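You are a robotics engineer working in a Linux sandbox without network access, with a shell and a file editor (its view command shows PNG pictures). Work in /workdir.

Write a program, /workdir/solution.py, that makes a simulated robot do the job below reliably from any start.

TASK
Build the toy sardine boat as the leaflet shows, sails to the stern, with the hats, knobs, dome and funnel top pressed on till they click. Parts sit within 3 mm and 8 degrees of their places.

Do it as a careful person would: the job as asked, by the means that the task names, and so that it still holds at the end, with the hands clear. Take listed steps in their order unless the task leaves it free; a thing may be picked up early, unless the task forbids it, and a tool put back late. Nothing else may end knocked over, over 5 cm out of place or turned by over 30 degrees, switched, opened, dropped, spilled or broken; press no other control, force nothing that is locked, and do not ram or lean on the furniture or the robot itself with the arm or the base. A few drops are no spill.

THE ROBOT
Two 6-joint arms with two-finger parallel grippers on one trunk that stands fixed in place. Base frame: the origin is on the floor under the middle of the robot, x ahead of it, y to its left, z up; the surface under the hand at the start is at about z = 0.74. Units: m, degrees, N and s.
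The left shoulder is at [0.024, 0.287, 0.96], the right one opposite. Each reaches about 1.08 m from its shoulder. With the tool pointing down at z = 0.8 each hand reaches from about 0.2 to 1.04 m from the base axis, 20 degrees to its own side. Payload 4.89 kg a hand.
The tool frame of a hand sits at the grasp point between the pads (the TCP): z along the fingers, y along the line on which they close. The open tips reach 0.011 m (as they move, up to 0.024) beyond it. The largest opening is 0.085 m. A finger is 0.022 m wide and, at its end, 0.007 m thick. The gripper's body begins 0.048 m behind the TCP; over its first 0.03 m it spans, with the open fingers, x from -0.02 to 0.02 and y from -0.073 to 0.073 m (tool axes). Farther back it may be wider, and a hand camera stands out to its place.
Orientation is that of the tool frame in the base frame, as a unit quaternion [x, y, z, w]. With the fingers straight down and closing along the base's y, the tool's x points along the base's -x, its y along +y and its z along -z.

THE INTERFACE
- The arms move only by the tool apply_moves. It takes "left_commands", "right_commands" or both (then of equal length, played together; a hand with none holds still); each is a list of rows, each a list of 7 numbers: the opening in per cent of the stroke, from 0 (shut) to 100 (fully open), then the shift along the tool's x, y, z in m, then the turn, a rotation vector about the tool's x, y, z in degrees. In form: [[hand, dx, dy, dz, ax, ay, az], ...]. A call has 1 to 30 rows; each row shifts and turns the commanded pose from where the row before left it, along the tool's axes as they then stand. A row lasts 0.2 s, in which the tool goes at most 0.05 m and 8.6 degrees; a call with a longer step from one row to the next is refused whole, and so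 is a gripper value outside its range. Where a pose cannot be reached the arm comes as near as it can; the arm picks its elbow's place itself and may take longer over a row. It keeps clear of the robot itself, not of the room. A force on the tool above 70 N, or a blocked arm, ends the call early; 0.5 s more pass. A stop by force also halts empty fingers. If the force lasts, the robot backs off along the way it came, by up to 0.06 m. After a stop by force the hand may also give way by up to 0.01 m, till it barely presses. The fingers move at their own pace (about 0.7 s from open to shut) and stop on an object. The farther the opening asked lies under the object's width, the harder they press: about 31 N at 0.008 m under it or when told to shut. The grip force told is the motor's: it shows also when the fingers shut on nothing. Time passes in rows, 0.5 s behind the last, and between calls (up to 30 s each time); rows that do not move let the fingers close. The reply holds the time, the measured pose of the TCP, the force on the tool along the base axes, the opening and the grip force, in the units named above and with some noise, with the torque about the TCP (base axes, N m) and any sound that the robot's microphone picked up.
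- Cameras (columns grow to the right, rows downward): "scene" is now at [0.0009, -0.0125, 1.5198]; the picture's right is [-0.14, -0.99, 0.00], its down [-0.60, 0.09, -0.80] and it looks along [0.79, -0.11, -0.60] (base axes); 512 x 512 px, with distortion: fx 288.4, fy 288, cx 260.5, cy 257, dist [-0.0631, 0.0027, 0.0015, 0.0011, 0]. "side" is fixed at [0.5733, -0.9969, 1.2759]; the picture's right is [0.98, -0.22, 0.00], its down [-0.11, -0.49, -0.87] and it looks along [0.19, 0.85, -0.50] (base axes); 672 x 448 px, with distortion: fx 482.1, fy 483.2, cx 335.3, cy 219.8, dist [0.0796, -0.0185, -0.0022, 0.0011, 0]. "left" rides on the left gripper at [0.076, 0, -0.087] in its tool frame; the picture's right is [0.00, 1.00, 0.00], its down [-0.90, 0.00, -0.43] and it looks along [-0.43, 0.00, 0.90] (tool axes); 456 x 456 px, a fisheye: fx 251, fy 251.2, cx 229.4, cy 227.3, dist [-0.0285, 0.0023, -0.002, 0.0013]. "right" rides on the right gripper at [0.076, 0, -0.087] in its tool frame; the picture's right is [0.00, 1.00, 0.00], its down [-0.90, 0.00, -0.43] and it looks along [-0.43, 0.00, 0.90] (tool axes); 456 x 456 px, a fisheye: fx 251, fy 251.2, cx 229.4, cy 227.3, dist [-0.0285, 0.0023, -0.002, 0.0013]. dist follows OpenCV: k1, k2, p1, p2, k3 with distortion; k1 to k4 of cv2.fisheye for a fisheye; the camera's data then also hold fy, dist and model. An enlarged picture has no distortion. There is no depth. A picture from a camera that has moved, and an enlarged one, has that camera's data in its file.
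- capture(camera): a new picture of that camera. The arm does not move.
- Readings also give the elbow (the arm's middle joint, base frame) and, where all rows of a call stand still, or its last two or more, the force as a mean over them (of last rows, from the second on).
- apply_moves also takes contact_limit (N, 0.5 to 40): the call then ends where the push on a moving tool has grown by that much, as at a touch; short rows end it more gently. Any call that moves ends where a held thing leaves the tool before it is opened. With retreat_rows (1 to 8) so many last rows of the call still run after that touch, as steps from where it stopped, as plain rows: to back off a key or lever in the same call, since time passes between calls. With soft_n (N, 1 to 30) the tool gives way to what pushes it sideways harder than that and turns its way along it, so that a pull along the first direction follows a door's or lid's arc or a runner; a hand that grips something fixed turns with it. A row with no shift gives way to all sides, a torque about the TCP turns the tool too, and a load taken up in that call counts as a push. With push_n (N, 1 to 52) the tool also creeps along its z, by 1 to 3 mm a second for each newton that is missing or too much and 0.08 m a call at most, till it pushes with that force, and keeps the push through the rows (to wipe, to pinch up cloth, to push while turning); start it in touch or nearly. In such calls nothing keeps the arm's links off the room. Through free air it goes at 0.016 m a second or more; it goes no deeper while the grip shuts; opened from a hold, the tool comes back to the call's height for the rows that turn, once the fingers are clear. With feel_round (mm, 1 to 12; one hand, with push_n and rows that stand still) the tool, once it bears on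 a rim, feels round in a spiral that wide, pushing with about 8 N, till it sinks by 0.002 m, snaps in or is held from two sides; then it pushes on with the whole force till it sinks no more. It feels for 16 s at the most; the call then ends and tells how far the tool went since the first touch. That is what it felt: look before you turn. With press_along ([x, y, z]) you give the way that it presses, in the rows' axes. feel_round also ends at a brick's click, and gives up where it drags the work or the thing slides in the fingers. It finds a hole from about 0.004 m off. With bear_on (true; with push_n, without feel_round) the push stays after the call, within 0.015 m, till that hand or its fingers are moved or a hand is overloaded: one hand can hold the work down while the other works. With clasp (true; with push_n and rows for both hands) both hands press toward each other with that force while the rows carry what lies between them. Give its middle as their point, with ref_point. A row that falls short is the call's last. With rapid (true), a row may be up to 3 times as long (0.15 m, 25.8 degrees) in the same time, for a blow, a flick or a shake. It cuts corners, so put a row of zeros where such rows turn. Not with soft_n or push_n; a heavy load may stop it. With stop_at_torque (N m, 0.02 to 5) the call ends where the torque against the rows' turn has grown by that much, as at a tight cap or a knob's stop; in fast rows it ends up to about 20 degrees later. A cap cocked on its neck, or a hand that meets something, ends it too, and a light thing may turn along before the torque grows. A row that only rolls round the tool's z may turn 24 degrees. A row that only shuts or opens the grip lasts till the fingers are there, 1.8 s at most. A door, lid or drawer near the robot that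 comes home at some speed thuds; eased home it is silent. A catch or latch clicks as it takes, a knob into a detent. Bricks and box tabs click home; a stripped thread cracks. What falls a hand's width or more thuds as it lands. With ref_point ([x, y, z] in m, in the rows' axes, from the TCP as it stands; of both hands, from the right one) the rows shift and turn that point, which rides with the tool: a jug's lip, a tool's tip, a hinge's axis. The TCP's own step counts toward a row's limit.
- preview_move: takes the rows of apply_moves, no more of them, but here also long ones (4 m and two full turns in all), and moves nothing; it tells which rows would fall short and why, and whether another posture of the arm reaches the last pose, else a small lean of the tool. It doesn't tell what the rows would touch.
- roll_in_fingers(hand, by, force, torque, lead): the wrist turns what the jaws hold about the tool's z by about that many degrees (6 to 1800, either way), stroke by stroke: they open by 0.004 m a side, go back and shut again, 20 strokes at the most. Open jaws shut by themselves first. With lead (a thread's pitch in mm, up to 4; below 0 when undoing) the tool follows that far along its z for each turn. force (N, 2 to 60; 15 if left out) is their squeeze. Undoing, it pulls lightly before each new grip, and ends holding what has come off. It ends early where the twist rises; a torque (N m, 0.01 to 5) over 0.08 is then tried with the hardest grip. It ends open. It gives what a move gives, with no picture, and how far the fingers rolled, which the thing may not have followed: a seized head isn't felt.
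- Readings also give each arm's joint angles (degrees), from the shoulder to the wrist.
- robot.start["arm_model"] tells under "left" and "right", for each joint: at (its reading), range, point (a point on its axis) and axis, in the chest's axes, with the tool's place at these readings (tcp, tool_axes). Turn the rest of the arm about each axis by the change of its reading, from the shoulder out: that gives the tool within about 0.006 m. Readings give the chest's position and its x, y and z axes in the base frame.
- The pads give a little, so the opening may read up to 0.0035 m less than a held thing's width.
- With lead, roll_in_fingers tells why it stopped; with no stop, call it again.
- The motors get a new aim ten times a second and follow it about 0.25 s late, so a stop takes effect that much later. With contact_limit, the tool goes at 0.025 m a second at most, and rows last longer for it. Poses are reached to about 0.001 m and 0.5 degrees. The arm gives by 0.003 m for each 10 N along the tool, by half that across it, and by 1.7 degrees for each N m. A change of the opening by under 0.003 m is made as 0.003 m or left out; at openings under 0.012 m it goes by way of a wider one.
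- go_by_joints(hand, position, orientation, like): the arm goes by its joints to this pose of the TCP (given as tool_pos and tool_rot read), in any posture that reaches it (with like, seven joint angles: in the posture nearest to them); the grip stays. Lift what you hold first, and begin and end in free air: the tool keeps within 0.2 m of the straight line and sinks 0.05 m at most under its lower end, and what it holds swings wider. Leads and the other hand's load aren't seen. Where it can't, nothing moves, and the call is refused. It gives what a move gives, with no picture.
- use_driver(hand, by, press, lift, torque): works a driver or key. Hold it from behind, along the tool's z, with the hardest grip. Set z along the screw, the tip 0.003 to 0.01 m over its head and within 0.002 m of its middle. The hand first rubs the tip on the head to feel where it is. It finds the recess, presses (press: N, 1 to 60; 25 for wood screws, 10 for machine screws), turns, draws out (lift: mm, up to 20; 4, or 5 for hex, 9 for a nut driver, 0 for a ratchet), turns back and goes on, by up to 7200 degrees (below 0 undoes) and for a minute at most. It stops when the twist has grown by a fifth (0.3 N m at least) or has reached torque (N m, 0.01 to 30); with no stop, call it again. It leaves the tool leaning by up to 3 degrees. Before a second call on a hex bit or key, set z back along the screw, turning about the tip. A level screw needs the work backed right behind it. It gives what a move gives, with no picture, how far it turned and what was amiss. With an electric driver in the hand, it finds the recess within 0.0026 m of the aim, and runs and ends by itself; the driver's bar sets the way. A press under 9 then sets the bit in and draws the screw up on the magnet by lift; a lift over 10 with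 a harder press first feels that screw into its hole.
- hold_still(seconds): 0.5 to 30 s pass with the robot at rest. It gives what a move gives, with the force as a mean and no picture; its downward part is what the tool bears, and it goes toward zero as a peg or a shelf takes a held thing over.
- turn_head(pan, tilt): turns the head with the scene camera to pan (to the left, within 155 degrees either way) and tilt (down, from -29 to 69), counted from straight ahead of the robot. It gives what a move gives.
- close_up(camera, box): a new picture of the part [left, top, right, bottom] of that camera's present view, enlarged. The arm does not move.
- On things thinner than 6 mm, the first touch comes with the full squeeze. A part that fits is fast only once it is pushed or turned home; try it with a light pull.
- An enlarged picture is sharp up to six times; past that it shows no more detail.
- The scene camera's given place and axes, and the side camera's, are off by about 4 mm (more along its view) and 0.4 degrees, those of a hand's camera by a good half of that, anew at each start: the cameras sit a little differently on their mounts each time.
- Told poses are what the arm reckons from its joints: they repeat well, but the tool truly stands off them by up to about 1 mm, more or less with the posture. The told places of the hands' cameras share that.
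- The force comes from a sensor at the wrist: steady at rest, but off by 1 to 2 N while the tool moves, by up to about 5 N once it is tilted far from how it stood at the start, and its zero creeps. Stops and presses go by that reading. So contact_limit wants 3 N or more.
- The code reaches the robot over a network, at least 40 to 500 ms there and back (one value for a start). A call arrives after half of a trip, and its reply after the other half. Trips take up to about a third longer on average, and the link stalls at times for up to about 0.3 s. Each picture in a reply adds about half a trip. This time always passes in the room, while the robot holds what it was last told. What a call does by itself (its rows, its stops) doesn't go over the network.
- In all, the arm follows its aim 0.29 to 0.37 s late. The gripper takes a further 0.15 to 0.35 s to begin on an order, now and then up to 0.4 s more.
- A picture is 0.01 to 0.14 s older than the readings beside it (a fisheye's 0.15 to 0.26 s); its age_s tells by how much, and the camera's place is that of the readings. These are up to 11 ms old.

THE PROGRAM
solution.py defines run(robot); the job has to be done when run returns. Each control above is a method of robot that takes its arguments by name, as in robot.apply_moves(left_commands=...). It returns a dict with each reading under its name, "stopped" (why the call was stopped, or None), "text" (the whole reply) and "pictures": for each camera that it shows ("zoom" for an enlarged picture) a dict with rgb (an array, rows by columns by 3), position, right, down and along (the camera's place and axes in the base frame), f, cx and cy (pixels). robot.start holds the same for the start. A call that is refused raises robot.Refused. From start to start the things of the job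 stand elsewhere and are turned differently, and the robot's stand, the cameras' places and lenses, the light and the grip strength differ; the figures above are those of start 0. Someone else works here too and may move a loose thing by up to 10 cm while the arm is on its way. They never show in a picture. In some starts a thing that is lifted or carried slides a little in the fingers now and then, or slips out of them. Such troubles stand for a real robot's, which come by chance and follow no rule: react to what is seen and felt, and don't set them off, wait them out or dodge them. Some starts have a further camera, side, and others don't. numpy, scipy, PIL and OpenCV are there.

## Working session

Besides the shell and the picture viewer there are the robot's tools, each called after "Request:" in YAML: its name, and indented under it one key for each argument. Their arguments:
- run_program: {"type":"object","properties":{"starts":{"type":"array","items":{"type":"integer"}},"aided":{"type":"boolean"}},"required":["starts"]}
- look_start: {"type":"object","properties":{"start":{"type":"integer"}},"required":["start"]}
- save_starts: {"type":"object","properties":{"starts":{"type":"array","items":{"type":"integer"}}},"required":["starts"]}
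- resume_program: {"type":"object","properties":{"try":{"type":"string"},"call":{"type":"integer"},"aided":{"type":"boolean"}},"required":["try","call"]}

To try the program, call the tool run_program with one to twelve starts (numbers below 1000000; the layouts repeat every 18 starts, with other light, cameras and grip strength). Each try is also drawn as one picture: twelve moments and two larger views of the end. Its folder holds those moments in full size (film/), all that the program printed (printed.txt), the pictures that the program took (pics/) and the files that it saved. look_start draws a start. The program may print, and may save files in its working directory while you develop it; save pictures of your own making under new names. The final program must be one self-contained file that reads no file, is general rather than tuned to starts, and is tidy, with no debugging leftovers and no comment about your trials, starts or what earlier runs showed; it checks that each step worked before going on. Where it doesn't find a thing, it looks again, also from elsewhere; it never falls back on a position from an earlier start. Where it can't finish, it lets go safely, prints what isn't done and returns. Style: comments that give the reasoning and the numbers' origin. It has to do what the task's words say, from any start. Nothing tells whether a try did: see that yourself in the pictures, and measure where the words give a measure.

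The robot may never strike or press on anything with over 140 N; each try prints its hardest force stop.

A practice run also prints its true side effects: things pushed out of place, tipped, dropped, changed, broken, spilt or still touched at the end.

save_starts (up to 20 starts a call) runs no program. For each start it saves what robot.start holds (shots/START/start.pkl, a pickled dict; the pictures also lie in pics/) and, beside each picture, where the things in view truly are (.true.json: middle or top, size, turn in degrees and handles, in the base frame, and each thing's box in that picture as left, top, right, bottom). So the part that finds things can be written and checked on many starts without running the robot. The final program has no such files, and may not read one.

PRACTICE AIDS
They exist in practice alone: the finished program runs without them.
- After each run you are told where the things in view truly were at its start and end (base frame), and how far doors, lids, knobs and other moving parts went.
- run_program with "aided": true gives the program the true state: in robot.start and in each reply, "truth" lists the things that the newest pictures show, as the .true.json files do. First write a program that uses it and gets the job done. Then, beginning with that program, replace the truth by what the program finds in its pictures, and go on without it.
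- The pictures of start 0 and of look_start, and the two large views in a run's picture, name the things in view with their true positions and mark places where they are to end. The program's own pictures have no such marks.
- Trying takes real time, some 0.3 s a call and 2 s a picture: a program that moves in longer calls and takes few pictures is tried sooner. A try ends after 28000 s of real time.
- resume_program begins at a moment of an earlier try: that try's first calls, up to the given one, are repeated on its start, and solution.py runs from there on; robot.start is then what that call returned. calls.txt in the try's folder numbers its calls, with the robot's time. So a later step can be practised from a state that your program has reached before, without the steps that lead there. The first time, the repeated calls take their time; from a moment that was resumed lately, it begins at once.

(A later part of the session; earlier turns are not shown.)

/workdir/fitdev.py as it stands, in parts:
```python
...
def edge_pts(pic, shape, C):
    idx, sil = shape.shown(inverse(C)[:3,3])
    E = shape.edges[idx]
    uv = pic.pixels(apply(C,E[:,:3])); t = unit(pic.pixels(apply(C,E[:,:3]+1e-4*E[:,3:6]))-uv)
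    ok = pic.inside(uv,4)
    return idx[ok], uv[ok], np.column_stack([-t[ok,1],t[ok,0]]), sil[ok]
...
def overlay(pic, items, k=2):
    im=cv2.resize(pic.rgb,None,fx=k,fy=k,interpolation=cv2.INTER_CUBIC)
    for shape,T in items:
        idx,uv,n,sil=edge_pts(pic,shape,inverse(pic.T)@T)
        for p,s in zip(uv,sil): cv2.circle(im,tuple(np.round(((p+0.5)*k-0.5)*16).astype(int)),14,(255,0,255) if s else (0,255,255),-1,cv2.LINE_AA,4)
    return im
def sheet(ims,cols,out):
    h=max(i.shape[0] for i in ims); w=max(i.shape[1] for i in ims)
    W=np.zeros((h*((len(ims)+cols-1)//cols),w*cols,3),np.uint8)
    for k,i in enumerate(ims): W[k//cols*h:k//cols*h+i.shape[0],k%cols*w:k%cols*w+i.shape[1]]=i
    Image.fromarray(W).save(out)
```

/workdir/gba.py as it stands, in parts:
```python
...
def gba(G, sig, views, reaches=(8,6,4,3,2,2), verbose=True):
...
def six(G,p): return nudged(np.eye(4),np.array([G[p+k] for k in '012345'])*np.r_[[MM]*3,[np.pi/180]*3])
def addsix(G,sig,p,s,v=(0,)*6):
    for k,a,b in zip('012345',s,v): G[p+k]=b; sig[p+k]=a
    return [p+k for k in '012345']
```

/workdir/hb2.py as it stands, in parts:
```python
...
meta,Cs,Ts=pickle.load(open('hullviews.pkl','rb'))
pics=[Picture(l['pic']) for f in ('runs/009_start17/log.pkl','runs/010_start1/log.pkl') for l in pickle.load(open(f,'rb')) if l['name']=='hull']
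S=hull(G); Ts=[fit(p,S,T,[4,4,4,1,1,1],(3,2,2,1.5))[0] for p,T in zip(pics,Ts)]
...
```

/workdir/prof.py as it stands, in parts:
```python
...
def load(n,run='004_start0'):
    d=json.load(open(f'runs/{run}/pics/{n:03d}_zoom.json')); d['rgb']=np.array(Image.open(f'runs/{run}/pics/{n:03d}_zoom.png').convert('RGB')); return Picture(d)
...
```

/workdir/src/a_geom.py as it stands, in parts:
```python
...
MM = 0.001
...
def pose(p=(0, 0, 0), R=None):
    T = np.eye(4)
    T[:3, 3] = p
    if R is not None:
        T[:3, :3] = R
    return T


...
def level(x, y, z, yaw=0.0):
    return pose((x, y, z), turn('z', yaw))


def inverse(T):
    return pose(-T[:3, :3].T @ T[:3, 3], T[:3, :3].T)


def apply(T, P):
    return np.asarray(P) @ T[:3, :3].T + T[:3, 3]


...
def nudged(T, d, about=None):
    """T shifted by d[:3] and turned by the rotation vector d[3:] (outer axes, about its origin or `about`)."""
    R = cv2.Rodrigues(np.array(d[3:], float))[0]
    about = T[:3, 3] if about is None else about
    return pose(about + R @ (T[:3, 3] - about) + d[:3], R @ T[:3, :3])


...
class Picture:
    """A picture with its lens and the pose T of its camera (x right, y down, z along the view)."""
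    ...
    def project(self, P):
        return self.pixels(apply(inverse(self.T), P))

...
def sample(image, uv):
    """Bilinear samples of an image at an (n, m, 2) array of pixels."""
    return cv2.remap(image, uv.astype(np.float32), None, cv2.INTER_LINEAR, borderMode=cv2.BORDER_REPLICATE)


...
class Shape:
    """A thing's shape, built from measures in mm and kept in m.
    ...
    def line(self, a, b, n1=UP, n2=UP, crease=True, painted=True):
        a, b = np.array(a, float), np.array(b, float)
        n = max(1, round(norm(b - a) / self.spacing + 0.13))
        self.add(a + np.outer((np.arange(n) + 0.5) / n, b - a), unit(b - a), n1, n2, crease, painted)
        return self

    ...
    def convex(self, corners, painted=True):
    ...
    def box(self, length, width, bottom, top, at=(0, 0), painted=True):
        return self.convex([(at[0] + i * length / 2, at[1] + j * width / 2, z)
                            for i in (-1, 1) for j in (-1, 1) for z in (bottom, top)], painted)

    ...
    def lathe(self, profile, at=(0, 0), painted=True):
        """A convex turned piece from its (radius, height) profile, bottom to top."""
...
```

View /workdir/v/a.png

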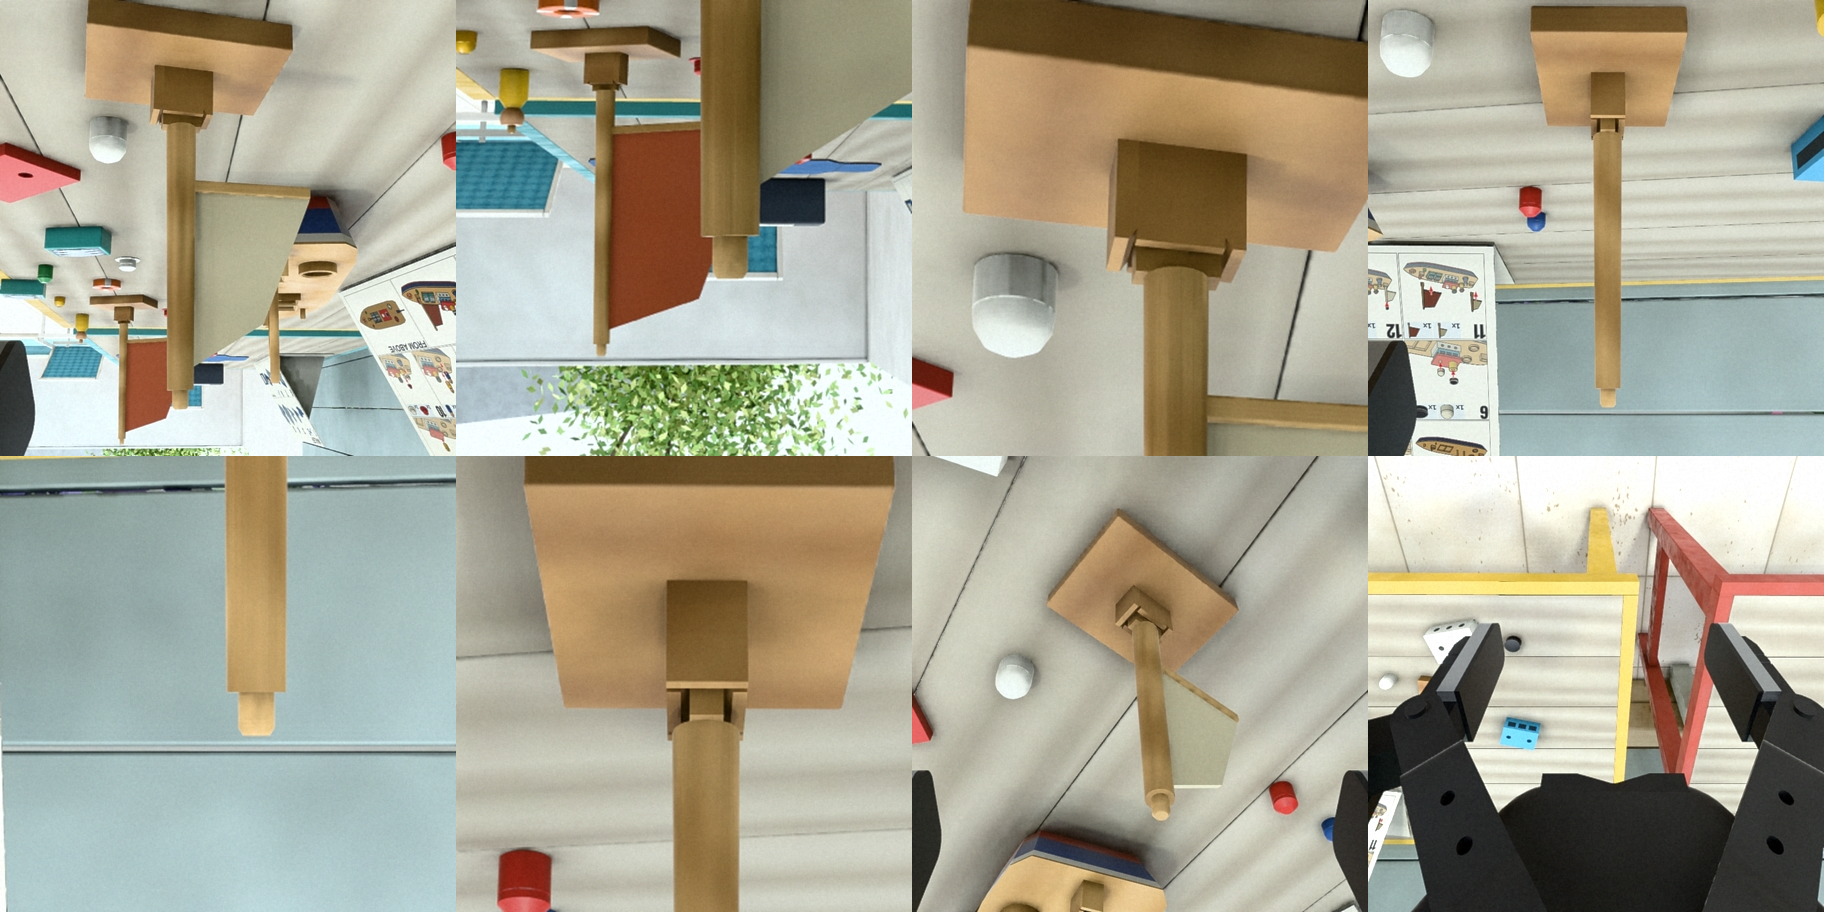

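```bash
cd /workdir && cat > t1.py <<'EOF'
from padfit import *
L=pickle.load(open('runs/010_start1/log.pkl','rb'))
X=nudged(np.eye(4),np.array([-3.84,-0.18,-0.6,0.01,0.09,0.01])*np.r_[[MM]*3,[np.pi/180]*3])
def rect(p,T,ax,u0,u1,z1,k):
    us=np.arange(u0,u1,k); zs=np.arange(z1,-5,-k)
    P=np.zeros((len(zs),len(us),3)); P[...,ax]=us[None]*MM; P[...,2]=zs[:,None]*MM
    im=sample(p.rgb,p.project(apply(T,P)))
    for u in range(-140,121,20):
        c=int((u-u0)/k); cv2.line(im,(c,0),(c,2000),(255,0,255),1); cv2.putText(im,str(u),(c+2,12),0,0.45,(255,0,0),1)
    for z in range(0,221,20):
        r=int((z1-z)/k); cv2.line(im,(0,r),(2000,r),(255,0,255),1); cv2.putText(im,str(z),(2,r-2),0,0.45,(255,0,0),1)
    return im
Tz=level(0.856,0.271,0.74,172)@pose((0.0225,0,0)); Tm=level(0.805,-0.368,0.74,-161)@pose((0.048,0,0))
sheet([rect(Picture(L[3]['pic'],X),Tz,0,-70,45,160,0.18),rect(Picture(L[6]['pic'],X),Tz,1,-40,40,160,0.18),rect(Picture(L[4]['pic'],X),Tm,0,-120,50,210,0.24)],3,'v/a.png')
EOF
python3 t1.py
```

```text
(no output)
```

View /workdir/v/a.png

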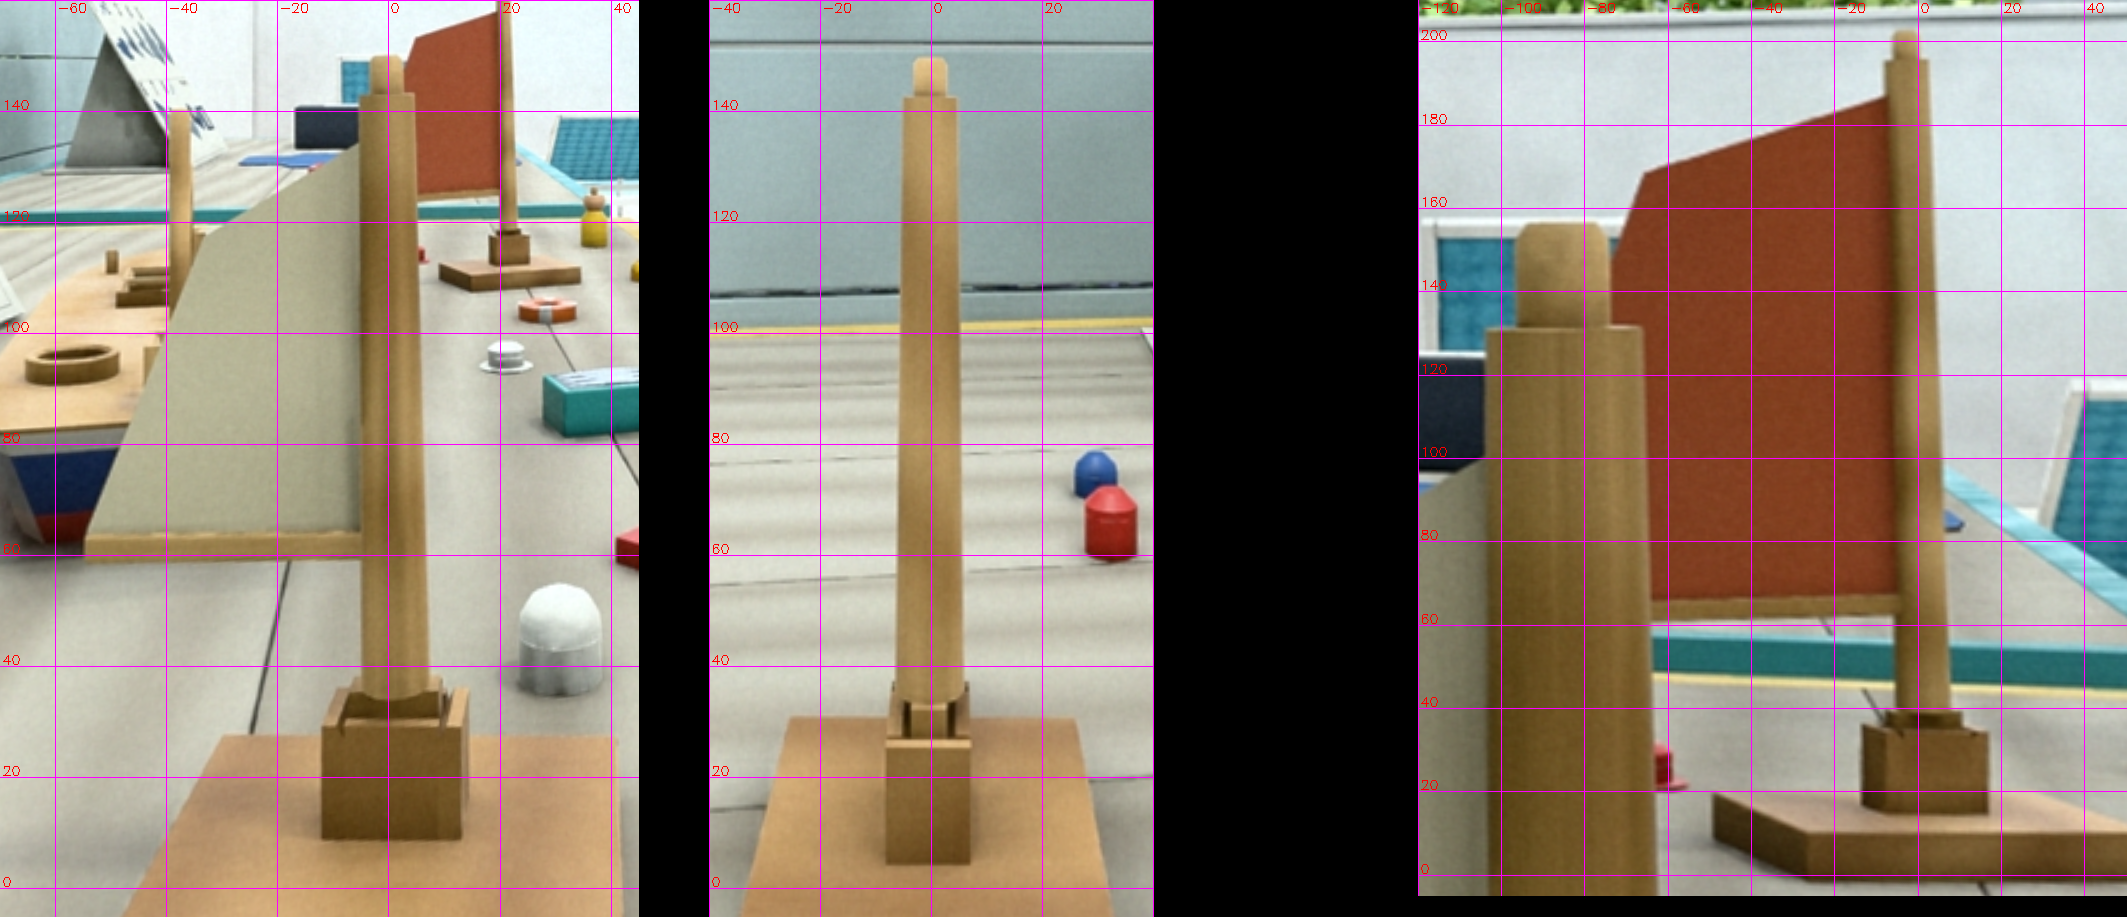

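```bash
cd /workdir && python3 -c "
import pickle
d=pickle.load(open('/workdir/shots/17/start.pkl','rb'))
for s in ('left','right'):
  m=d['arm_model'][s]
  print(m if not isinstance(m,dict) else {k:v for k,v in m.items()})
"; cat summ.py | head -20
```

```text
{'at': [-0.3, 3.58, 0.0, 95.29, 98.86, 89.97, -0.27], 'range': [[-170.0, 170.0], [-95.0, 112.0], [0.0, 0.0], [2.0, 164.0], [-66.0, 273.0], [-170.0, 170.0], [-175.0, 175.0]], 'point': [[0.06, 0.42, 0.0], [0.0607, 0.282, 0.0], [0.0607, 0.282, 0.0], [0.0866, 0.4131, 0.4242], [0.4739, 0.4152, 0.3637], [0.4745, 0.2882, 0.3637], [0.5745, 0.2887, 0.2637]], 'axis': [[0.0, 0.0, -1.0], [-0.0053, 1.0, 0.0], [0.0, 0.0, 0.0], [-0.0053, 1.0, 0.0], [0.0053, -1.0, 0.0], [1.0, 0.0053, -0.0002], [0.0002, 0.0005, 1.0]], 'slides': [False, False, False, False, False, False, False], 'tcp': [0.5745, 0.2886, 0.1217], 'tool_axes': [[-1.0, -0.0005, 0.0002], [-0.0005, 1.0, -0.0005], [-0.0002, -0.0005, -1.0]]}
{'at': [6.26, -0.25, 0.0, 110.54, 110.27, 90.01, 6.26], 'range': [[-170.0, 170.0], [-95.0, 112.0], [0.0, 0.0], [2.0, 164.0], [-66.0, 273.0], [-170.0, 170.0], [-175.0, 175.0]], 'point': [[0.06, -0.42, 0.0], [0.0449, -0.2828, 0.0], [0.0449, -0.2828, 0.0], [0.0574, -0.4132, 0.425], [0.4228, -0.3731, 0.2891], [0.409, -0.2469, 0.2891], [0.5084, -0.236, 0.189]], 'axis': [[0.0, 0.0, 1.0], [-0.1091, 0.994, 0.0], [0.0, 0.0, 0.0], [-0.1091, 0.994, 0.0], [0.1091, -0.994, 0.0], [-0.994, -0.1091, 0.0003], [-0.0003, -0.0002, -1.0]], 'slides': [False, False, False, False, False, False, False], 'tcp': [0.5083, -0.236, 0.047], 'tool_axes': [[-1.0, 0.0, 0.0003], [0.0, 1.0, -0.0002], [-0.0003, -0.0002, -1.0]]}
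import pickle, json, glob, numpy as np
from PIL import Image
ims=[]
for s in range(18):
    d=pickle.load(open(f'shots/{s}/start.pkl','rb'))
    print('=== start',s, d['left_tool_pos'], d['left_tool_rot'], d['right_tool_pos'], d['right_tool_rot'], d['chest position'], d['chest axes'][0], d['head pan, tilt'], list(d['pictures']), [ (k, v['rgb'].shape[:2], v['f']) for k,v in d['pictures'].items()])
    th={}
    for f in glob.glob(f'shots/{s}/pics/*.true.json'):
        for t in json.load(open(f))['things']:
            th[(t['name'],tuple(t['centre']))]=t
    for k,t in th.items():
        print('   ',t['name'],t['centre'],t['size'],t['yaw'],t['tilt'],t['foot_top_z'])
```

```bash
cd /workdir && cat > t1.py <<'EOF'
from padfit import *
from prof_load import load
L=pickle.load(open('runs/010_start1/log.pkl','rb'))
def sail(G):
    g=type('G',(),G); s=Shape(1.5)
    s.box(g.tl,g.tw,16,g.th).lathe([(g.r0,g.th),(g.r1,g.H)]).lathe([(g.p,g.H),(g.p,g.H+6),(g.p-.8,g.H+7)])
    s.box(g.bl-5,g.bw,g.b0,g.b1,(-(g.bl+5)/2,0))
    s.convex([(x,y,z) for y in (-1,1) for x,z in ((-4.5,g.b1),(-g.bl,g.b1),(-g.kx,g.kz),(-4.5,g.hz))])
    return s
def holder(G):
    g=type('G',(),G); return Shape(1.5).box(g.pl,g.pw,0,g.ph).box(g.sl,g.sw,g.ph,g.ph+g.sh)
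G=dict(tl=17,tw=7,th=24,r0=6.1,r1=4.8,H=131,p=3,bl=55,bw=4,b0=48,b1=52,kx=33,kz=106,hz=122); SD=list(G)
G.update(pl=70,pw=54,ph=12,sl=24.4,sw=14.4,sh=20); HD=[k for k in G if k not in SD]
sig={k:2. for k in G}
X=addsix(G,sig,'X',[.3,.3,.2,.1,.1,.1],(-3.84,-0.18,-0.6,0.01,0.09,0.01)); A=addsix(G,sig,'A',[2,2,.05,.02,.02,2]); B=addsix(G,sig,'B',[1,1,.05,1,1,2],(0,0,0,0,-1,0))
T0=level(0.856,0.271,0.74,172)@pose((0.0225,0,0)); views=[]
for i in range(3,10):
    p=Picture(L[i]['pic']); v=addsix(G,sig,f'v{i}_',[.25,.25,.25,.02,.02,.02])
    c=lambda G,p=p,i=i: inverse(p.told@six(G,'X')@six(G,f'v{i}_'))@T0@six(G,'A')
    views.append((p,holder,c,HD,X+A+v)); views.append((p,sail,lambda G,c=c:c(G)@pose((0,0,.012))@six(G,'B'),SD,X+A+B+v))
G,sd=gba(G,sig,views,(20,14,10,8,6,4,3,2,2),False)
print({k:round(float(v),2) for k,v in G.items() if k[0]!='v'})
ims=[overlay(a[0],[(holder(G),a[0].T@a[2](G)),(sail(G),a[0].T@b[2](G))],1) for a,b in zip(views[::2],views[1::2])]
# main sail from the two far views
G2=dict(G); G2.update(H=181,bl=105,b0=50,b1=54,kx=66,kz=156,hz=174); sig={k:2. for k in ('H','bl','b0','b1','kx','kz','hz')}
A=addsix(G2,sig,'A',[2,2,.5,.02,.02,1]); B=addsix(G2,sig,'B',[1,1,.05,.3,1,.5],(0,0,0,0,-1.5,0))
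T0=level(0.805,-0.368,0.74,-161)@pose((0.048,0,0)); views=[]
for i in (4,23,24,25,26)[:1]:
    p=Picture(L[i]['pic']); c=lambda G,p=p,i=i: inverse(p.told@six(G,'X')@six(G,f'v{i}_'))@T0@six(G,'A')
    views.append((p,holder,c,[],A)); views.append((p,sail,lambda G,c=c:c(G)@pose((0,0,.012))@six(G,'B'),SD,A+B))
G2,sd=gba(G2,sig,views,(6,4,3,2,2),False); print({k:round(float(G2[k]),2) for k in sig})
a,b=views; ims.append(overlay(a[0],[(holder(G2),a[0].T@a[2](G2)),(sail(G2),a[0].T@b[2](G2))],1))
sheet(ims,4,'v/a.png')
EOF
cat > prof_load.py <<'EOF'
from fitdev import *
import json
def load(n,run='004_start0'):
    d=json.load(open(f'runs/{run}/pics/{n:03d}_zoom.json')); d['rgb']=np.array(Image.open(f'runs/{run}/pics/{n:03d}_zoom.png').convert('RGB')); return Picture(d)
EOF
python3 t1.py
```

```text
Traceback (most recent call last):
  File "/workdir/t1.py", line 21, in <module>
    G,sd=gba(G,sig,views,(20,14,10,8,6,4,3,2,2),False)
         ~~~^^^^^^^^^^^^^^^^^^^^^^^^^^^^^^^^^^^^^^^^^^
  File "/workdir/gba.py", line 8, in gba
    S=build(G); C=cam(G); idx,uv,nn,sil=edge_pts(pic,S,C); off,w=match(pic,uv,nn,reach)
                                                                 ~~~~~^^^^^^^^^^^^^^^^^
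  File "/workdir/fitdev.py", line 19, in match
    prof = sum(sample(feat(pic), uv[:,None]+s[None,:,None]*n[:,None]+k*t[:,None]) for k in (-2,0,2))/3
           ~~~^^^^^^^^^^^^^^^^^^^^^^^^^^^^^^^^^^^^^^^^^^^^^^^^^^^^^^^^^^^^^^^^^^^^^^^^^^^^^^^^^^^^^^
  File "/workdir/fitdev.py", line 19, in <genexpr>
    prof = sum(sample(feat(pic), uv[:,None]+s[None,:,None]*n[:,None]+k*t[:,None]) for k in (-2,0,2))/3
               ~~~~~~^^^^^^^^^^^^^^^^^^^^^^^^^^^^^^^^^^^^^^^^^^^^^^^^^^^^^^^^^^^^
  File "/workdir/src/a_geom.py", line 145, in sample
    return cv2.remap(image, uv.astype(np.float32), None, cv2.INTER_LINEAR, borderMode=cv2.BORDER_REPLICATE)
           ~~~~~~~~~^^^^^^^^^^^^^^^^^^^^^^^^^^^^^^^^^^^^^^^^^^^^^^^^^^^^^^^^^^^^^^^^^^^^^^^^^^^^^^^^^^^^^^^
cv2.error: OpenCV(4.12.0) /io/opencv/modules/imgproc/src/imgwarp.cpp:1703: error: (-215:Assertion failed) !_map1.empty() in function 'remap'
```

View /workdir/v/a.png

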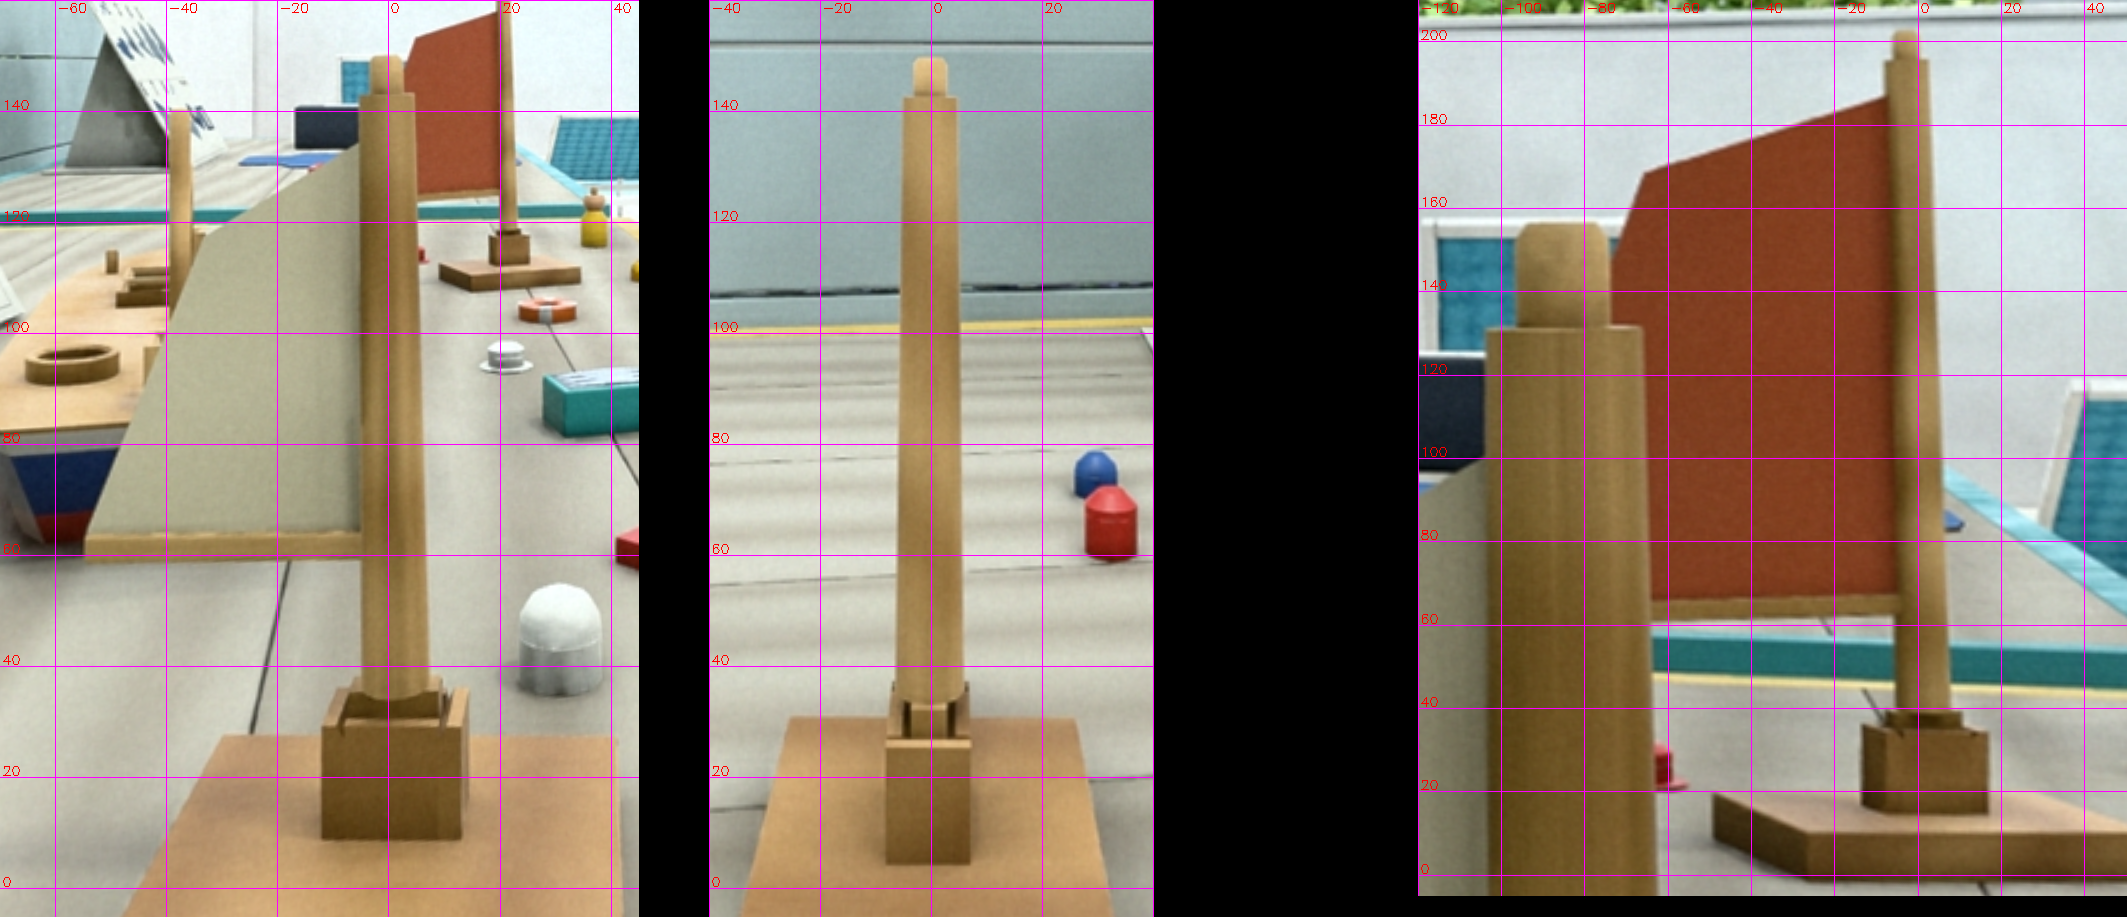

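```bash
cd /workdir && python3 - <<'EOF'
s=open('gba.py').read()
s=s.replace("idx,uv,nn,sil=edge_pts(pic,S,C); off,w","idx,uv,nn,sil=edge_pts(pic,S,C)\n            if not len(idx): continue\n            off,w")
open('gba.py','w').write(s)
EOF
python3 t1.py && python3 -c "
from PIL import Image
i=Image.open('/workdir/v/a.png'); print(i.size)"
```

```text
{'tl': 16.08, 'tw': 6.2, 'th': 24.04, 'r0': 6.08, 'r1': 4.92, 'H': 130.16, 'p': 2.99, 'bl': 55.22, 'bw': 2.2, 'b0': 46.85, 'b1': 52.08, 'kx': 33.05, 'kz': 105.17, 'hz': 121.94, 'pl': 79.79, 'pw': 59.76, 'ph': 11.62, 'sl': 24.41, 'sw': 14.45, 'sh': 20.38, 'X0': -4.02, 'X1': -0.24, 'X2': -0.59, 'X3': 0.17, 'X4': 0.11, 'X5': -0.01, 'A0': 1.74, 'A1': -0.25, 'A2': 0.0, 'A3': 0.0, 'A4': 0.0, 'A5': -0.34, 'B0': 0.04, 'B1': 0.01, 'B2': -0.0, 'B3': -0.01, 'B4': -0.92, 'B5': 0.07}
{'H': 180.54, 'bl': 104.25, 'b0': 47.22, 'b1': 52.41, 'kx': 63.6, 'kz': 155.08, 'hz': 172.18, 'A0': 2.19, 'A1': 1.7, 'A2': 0.55, 'A3': 0.0, 'A4': -0.0, 'A5': -0.5, 'B0': 0.23, 'B1': -0.14, 'B2': -0.01, 'B3': 0.02, 'B4': -1.57, 'B5': 0.09}
(1824, 912)
```

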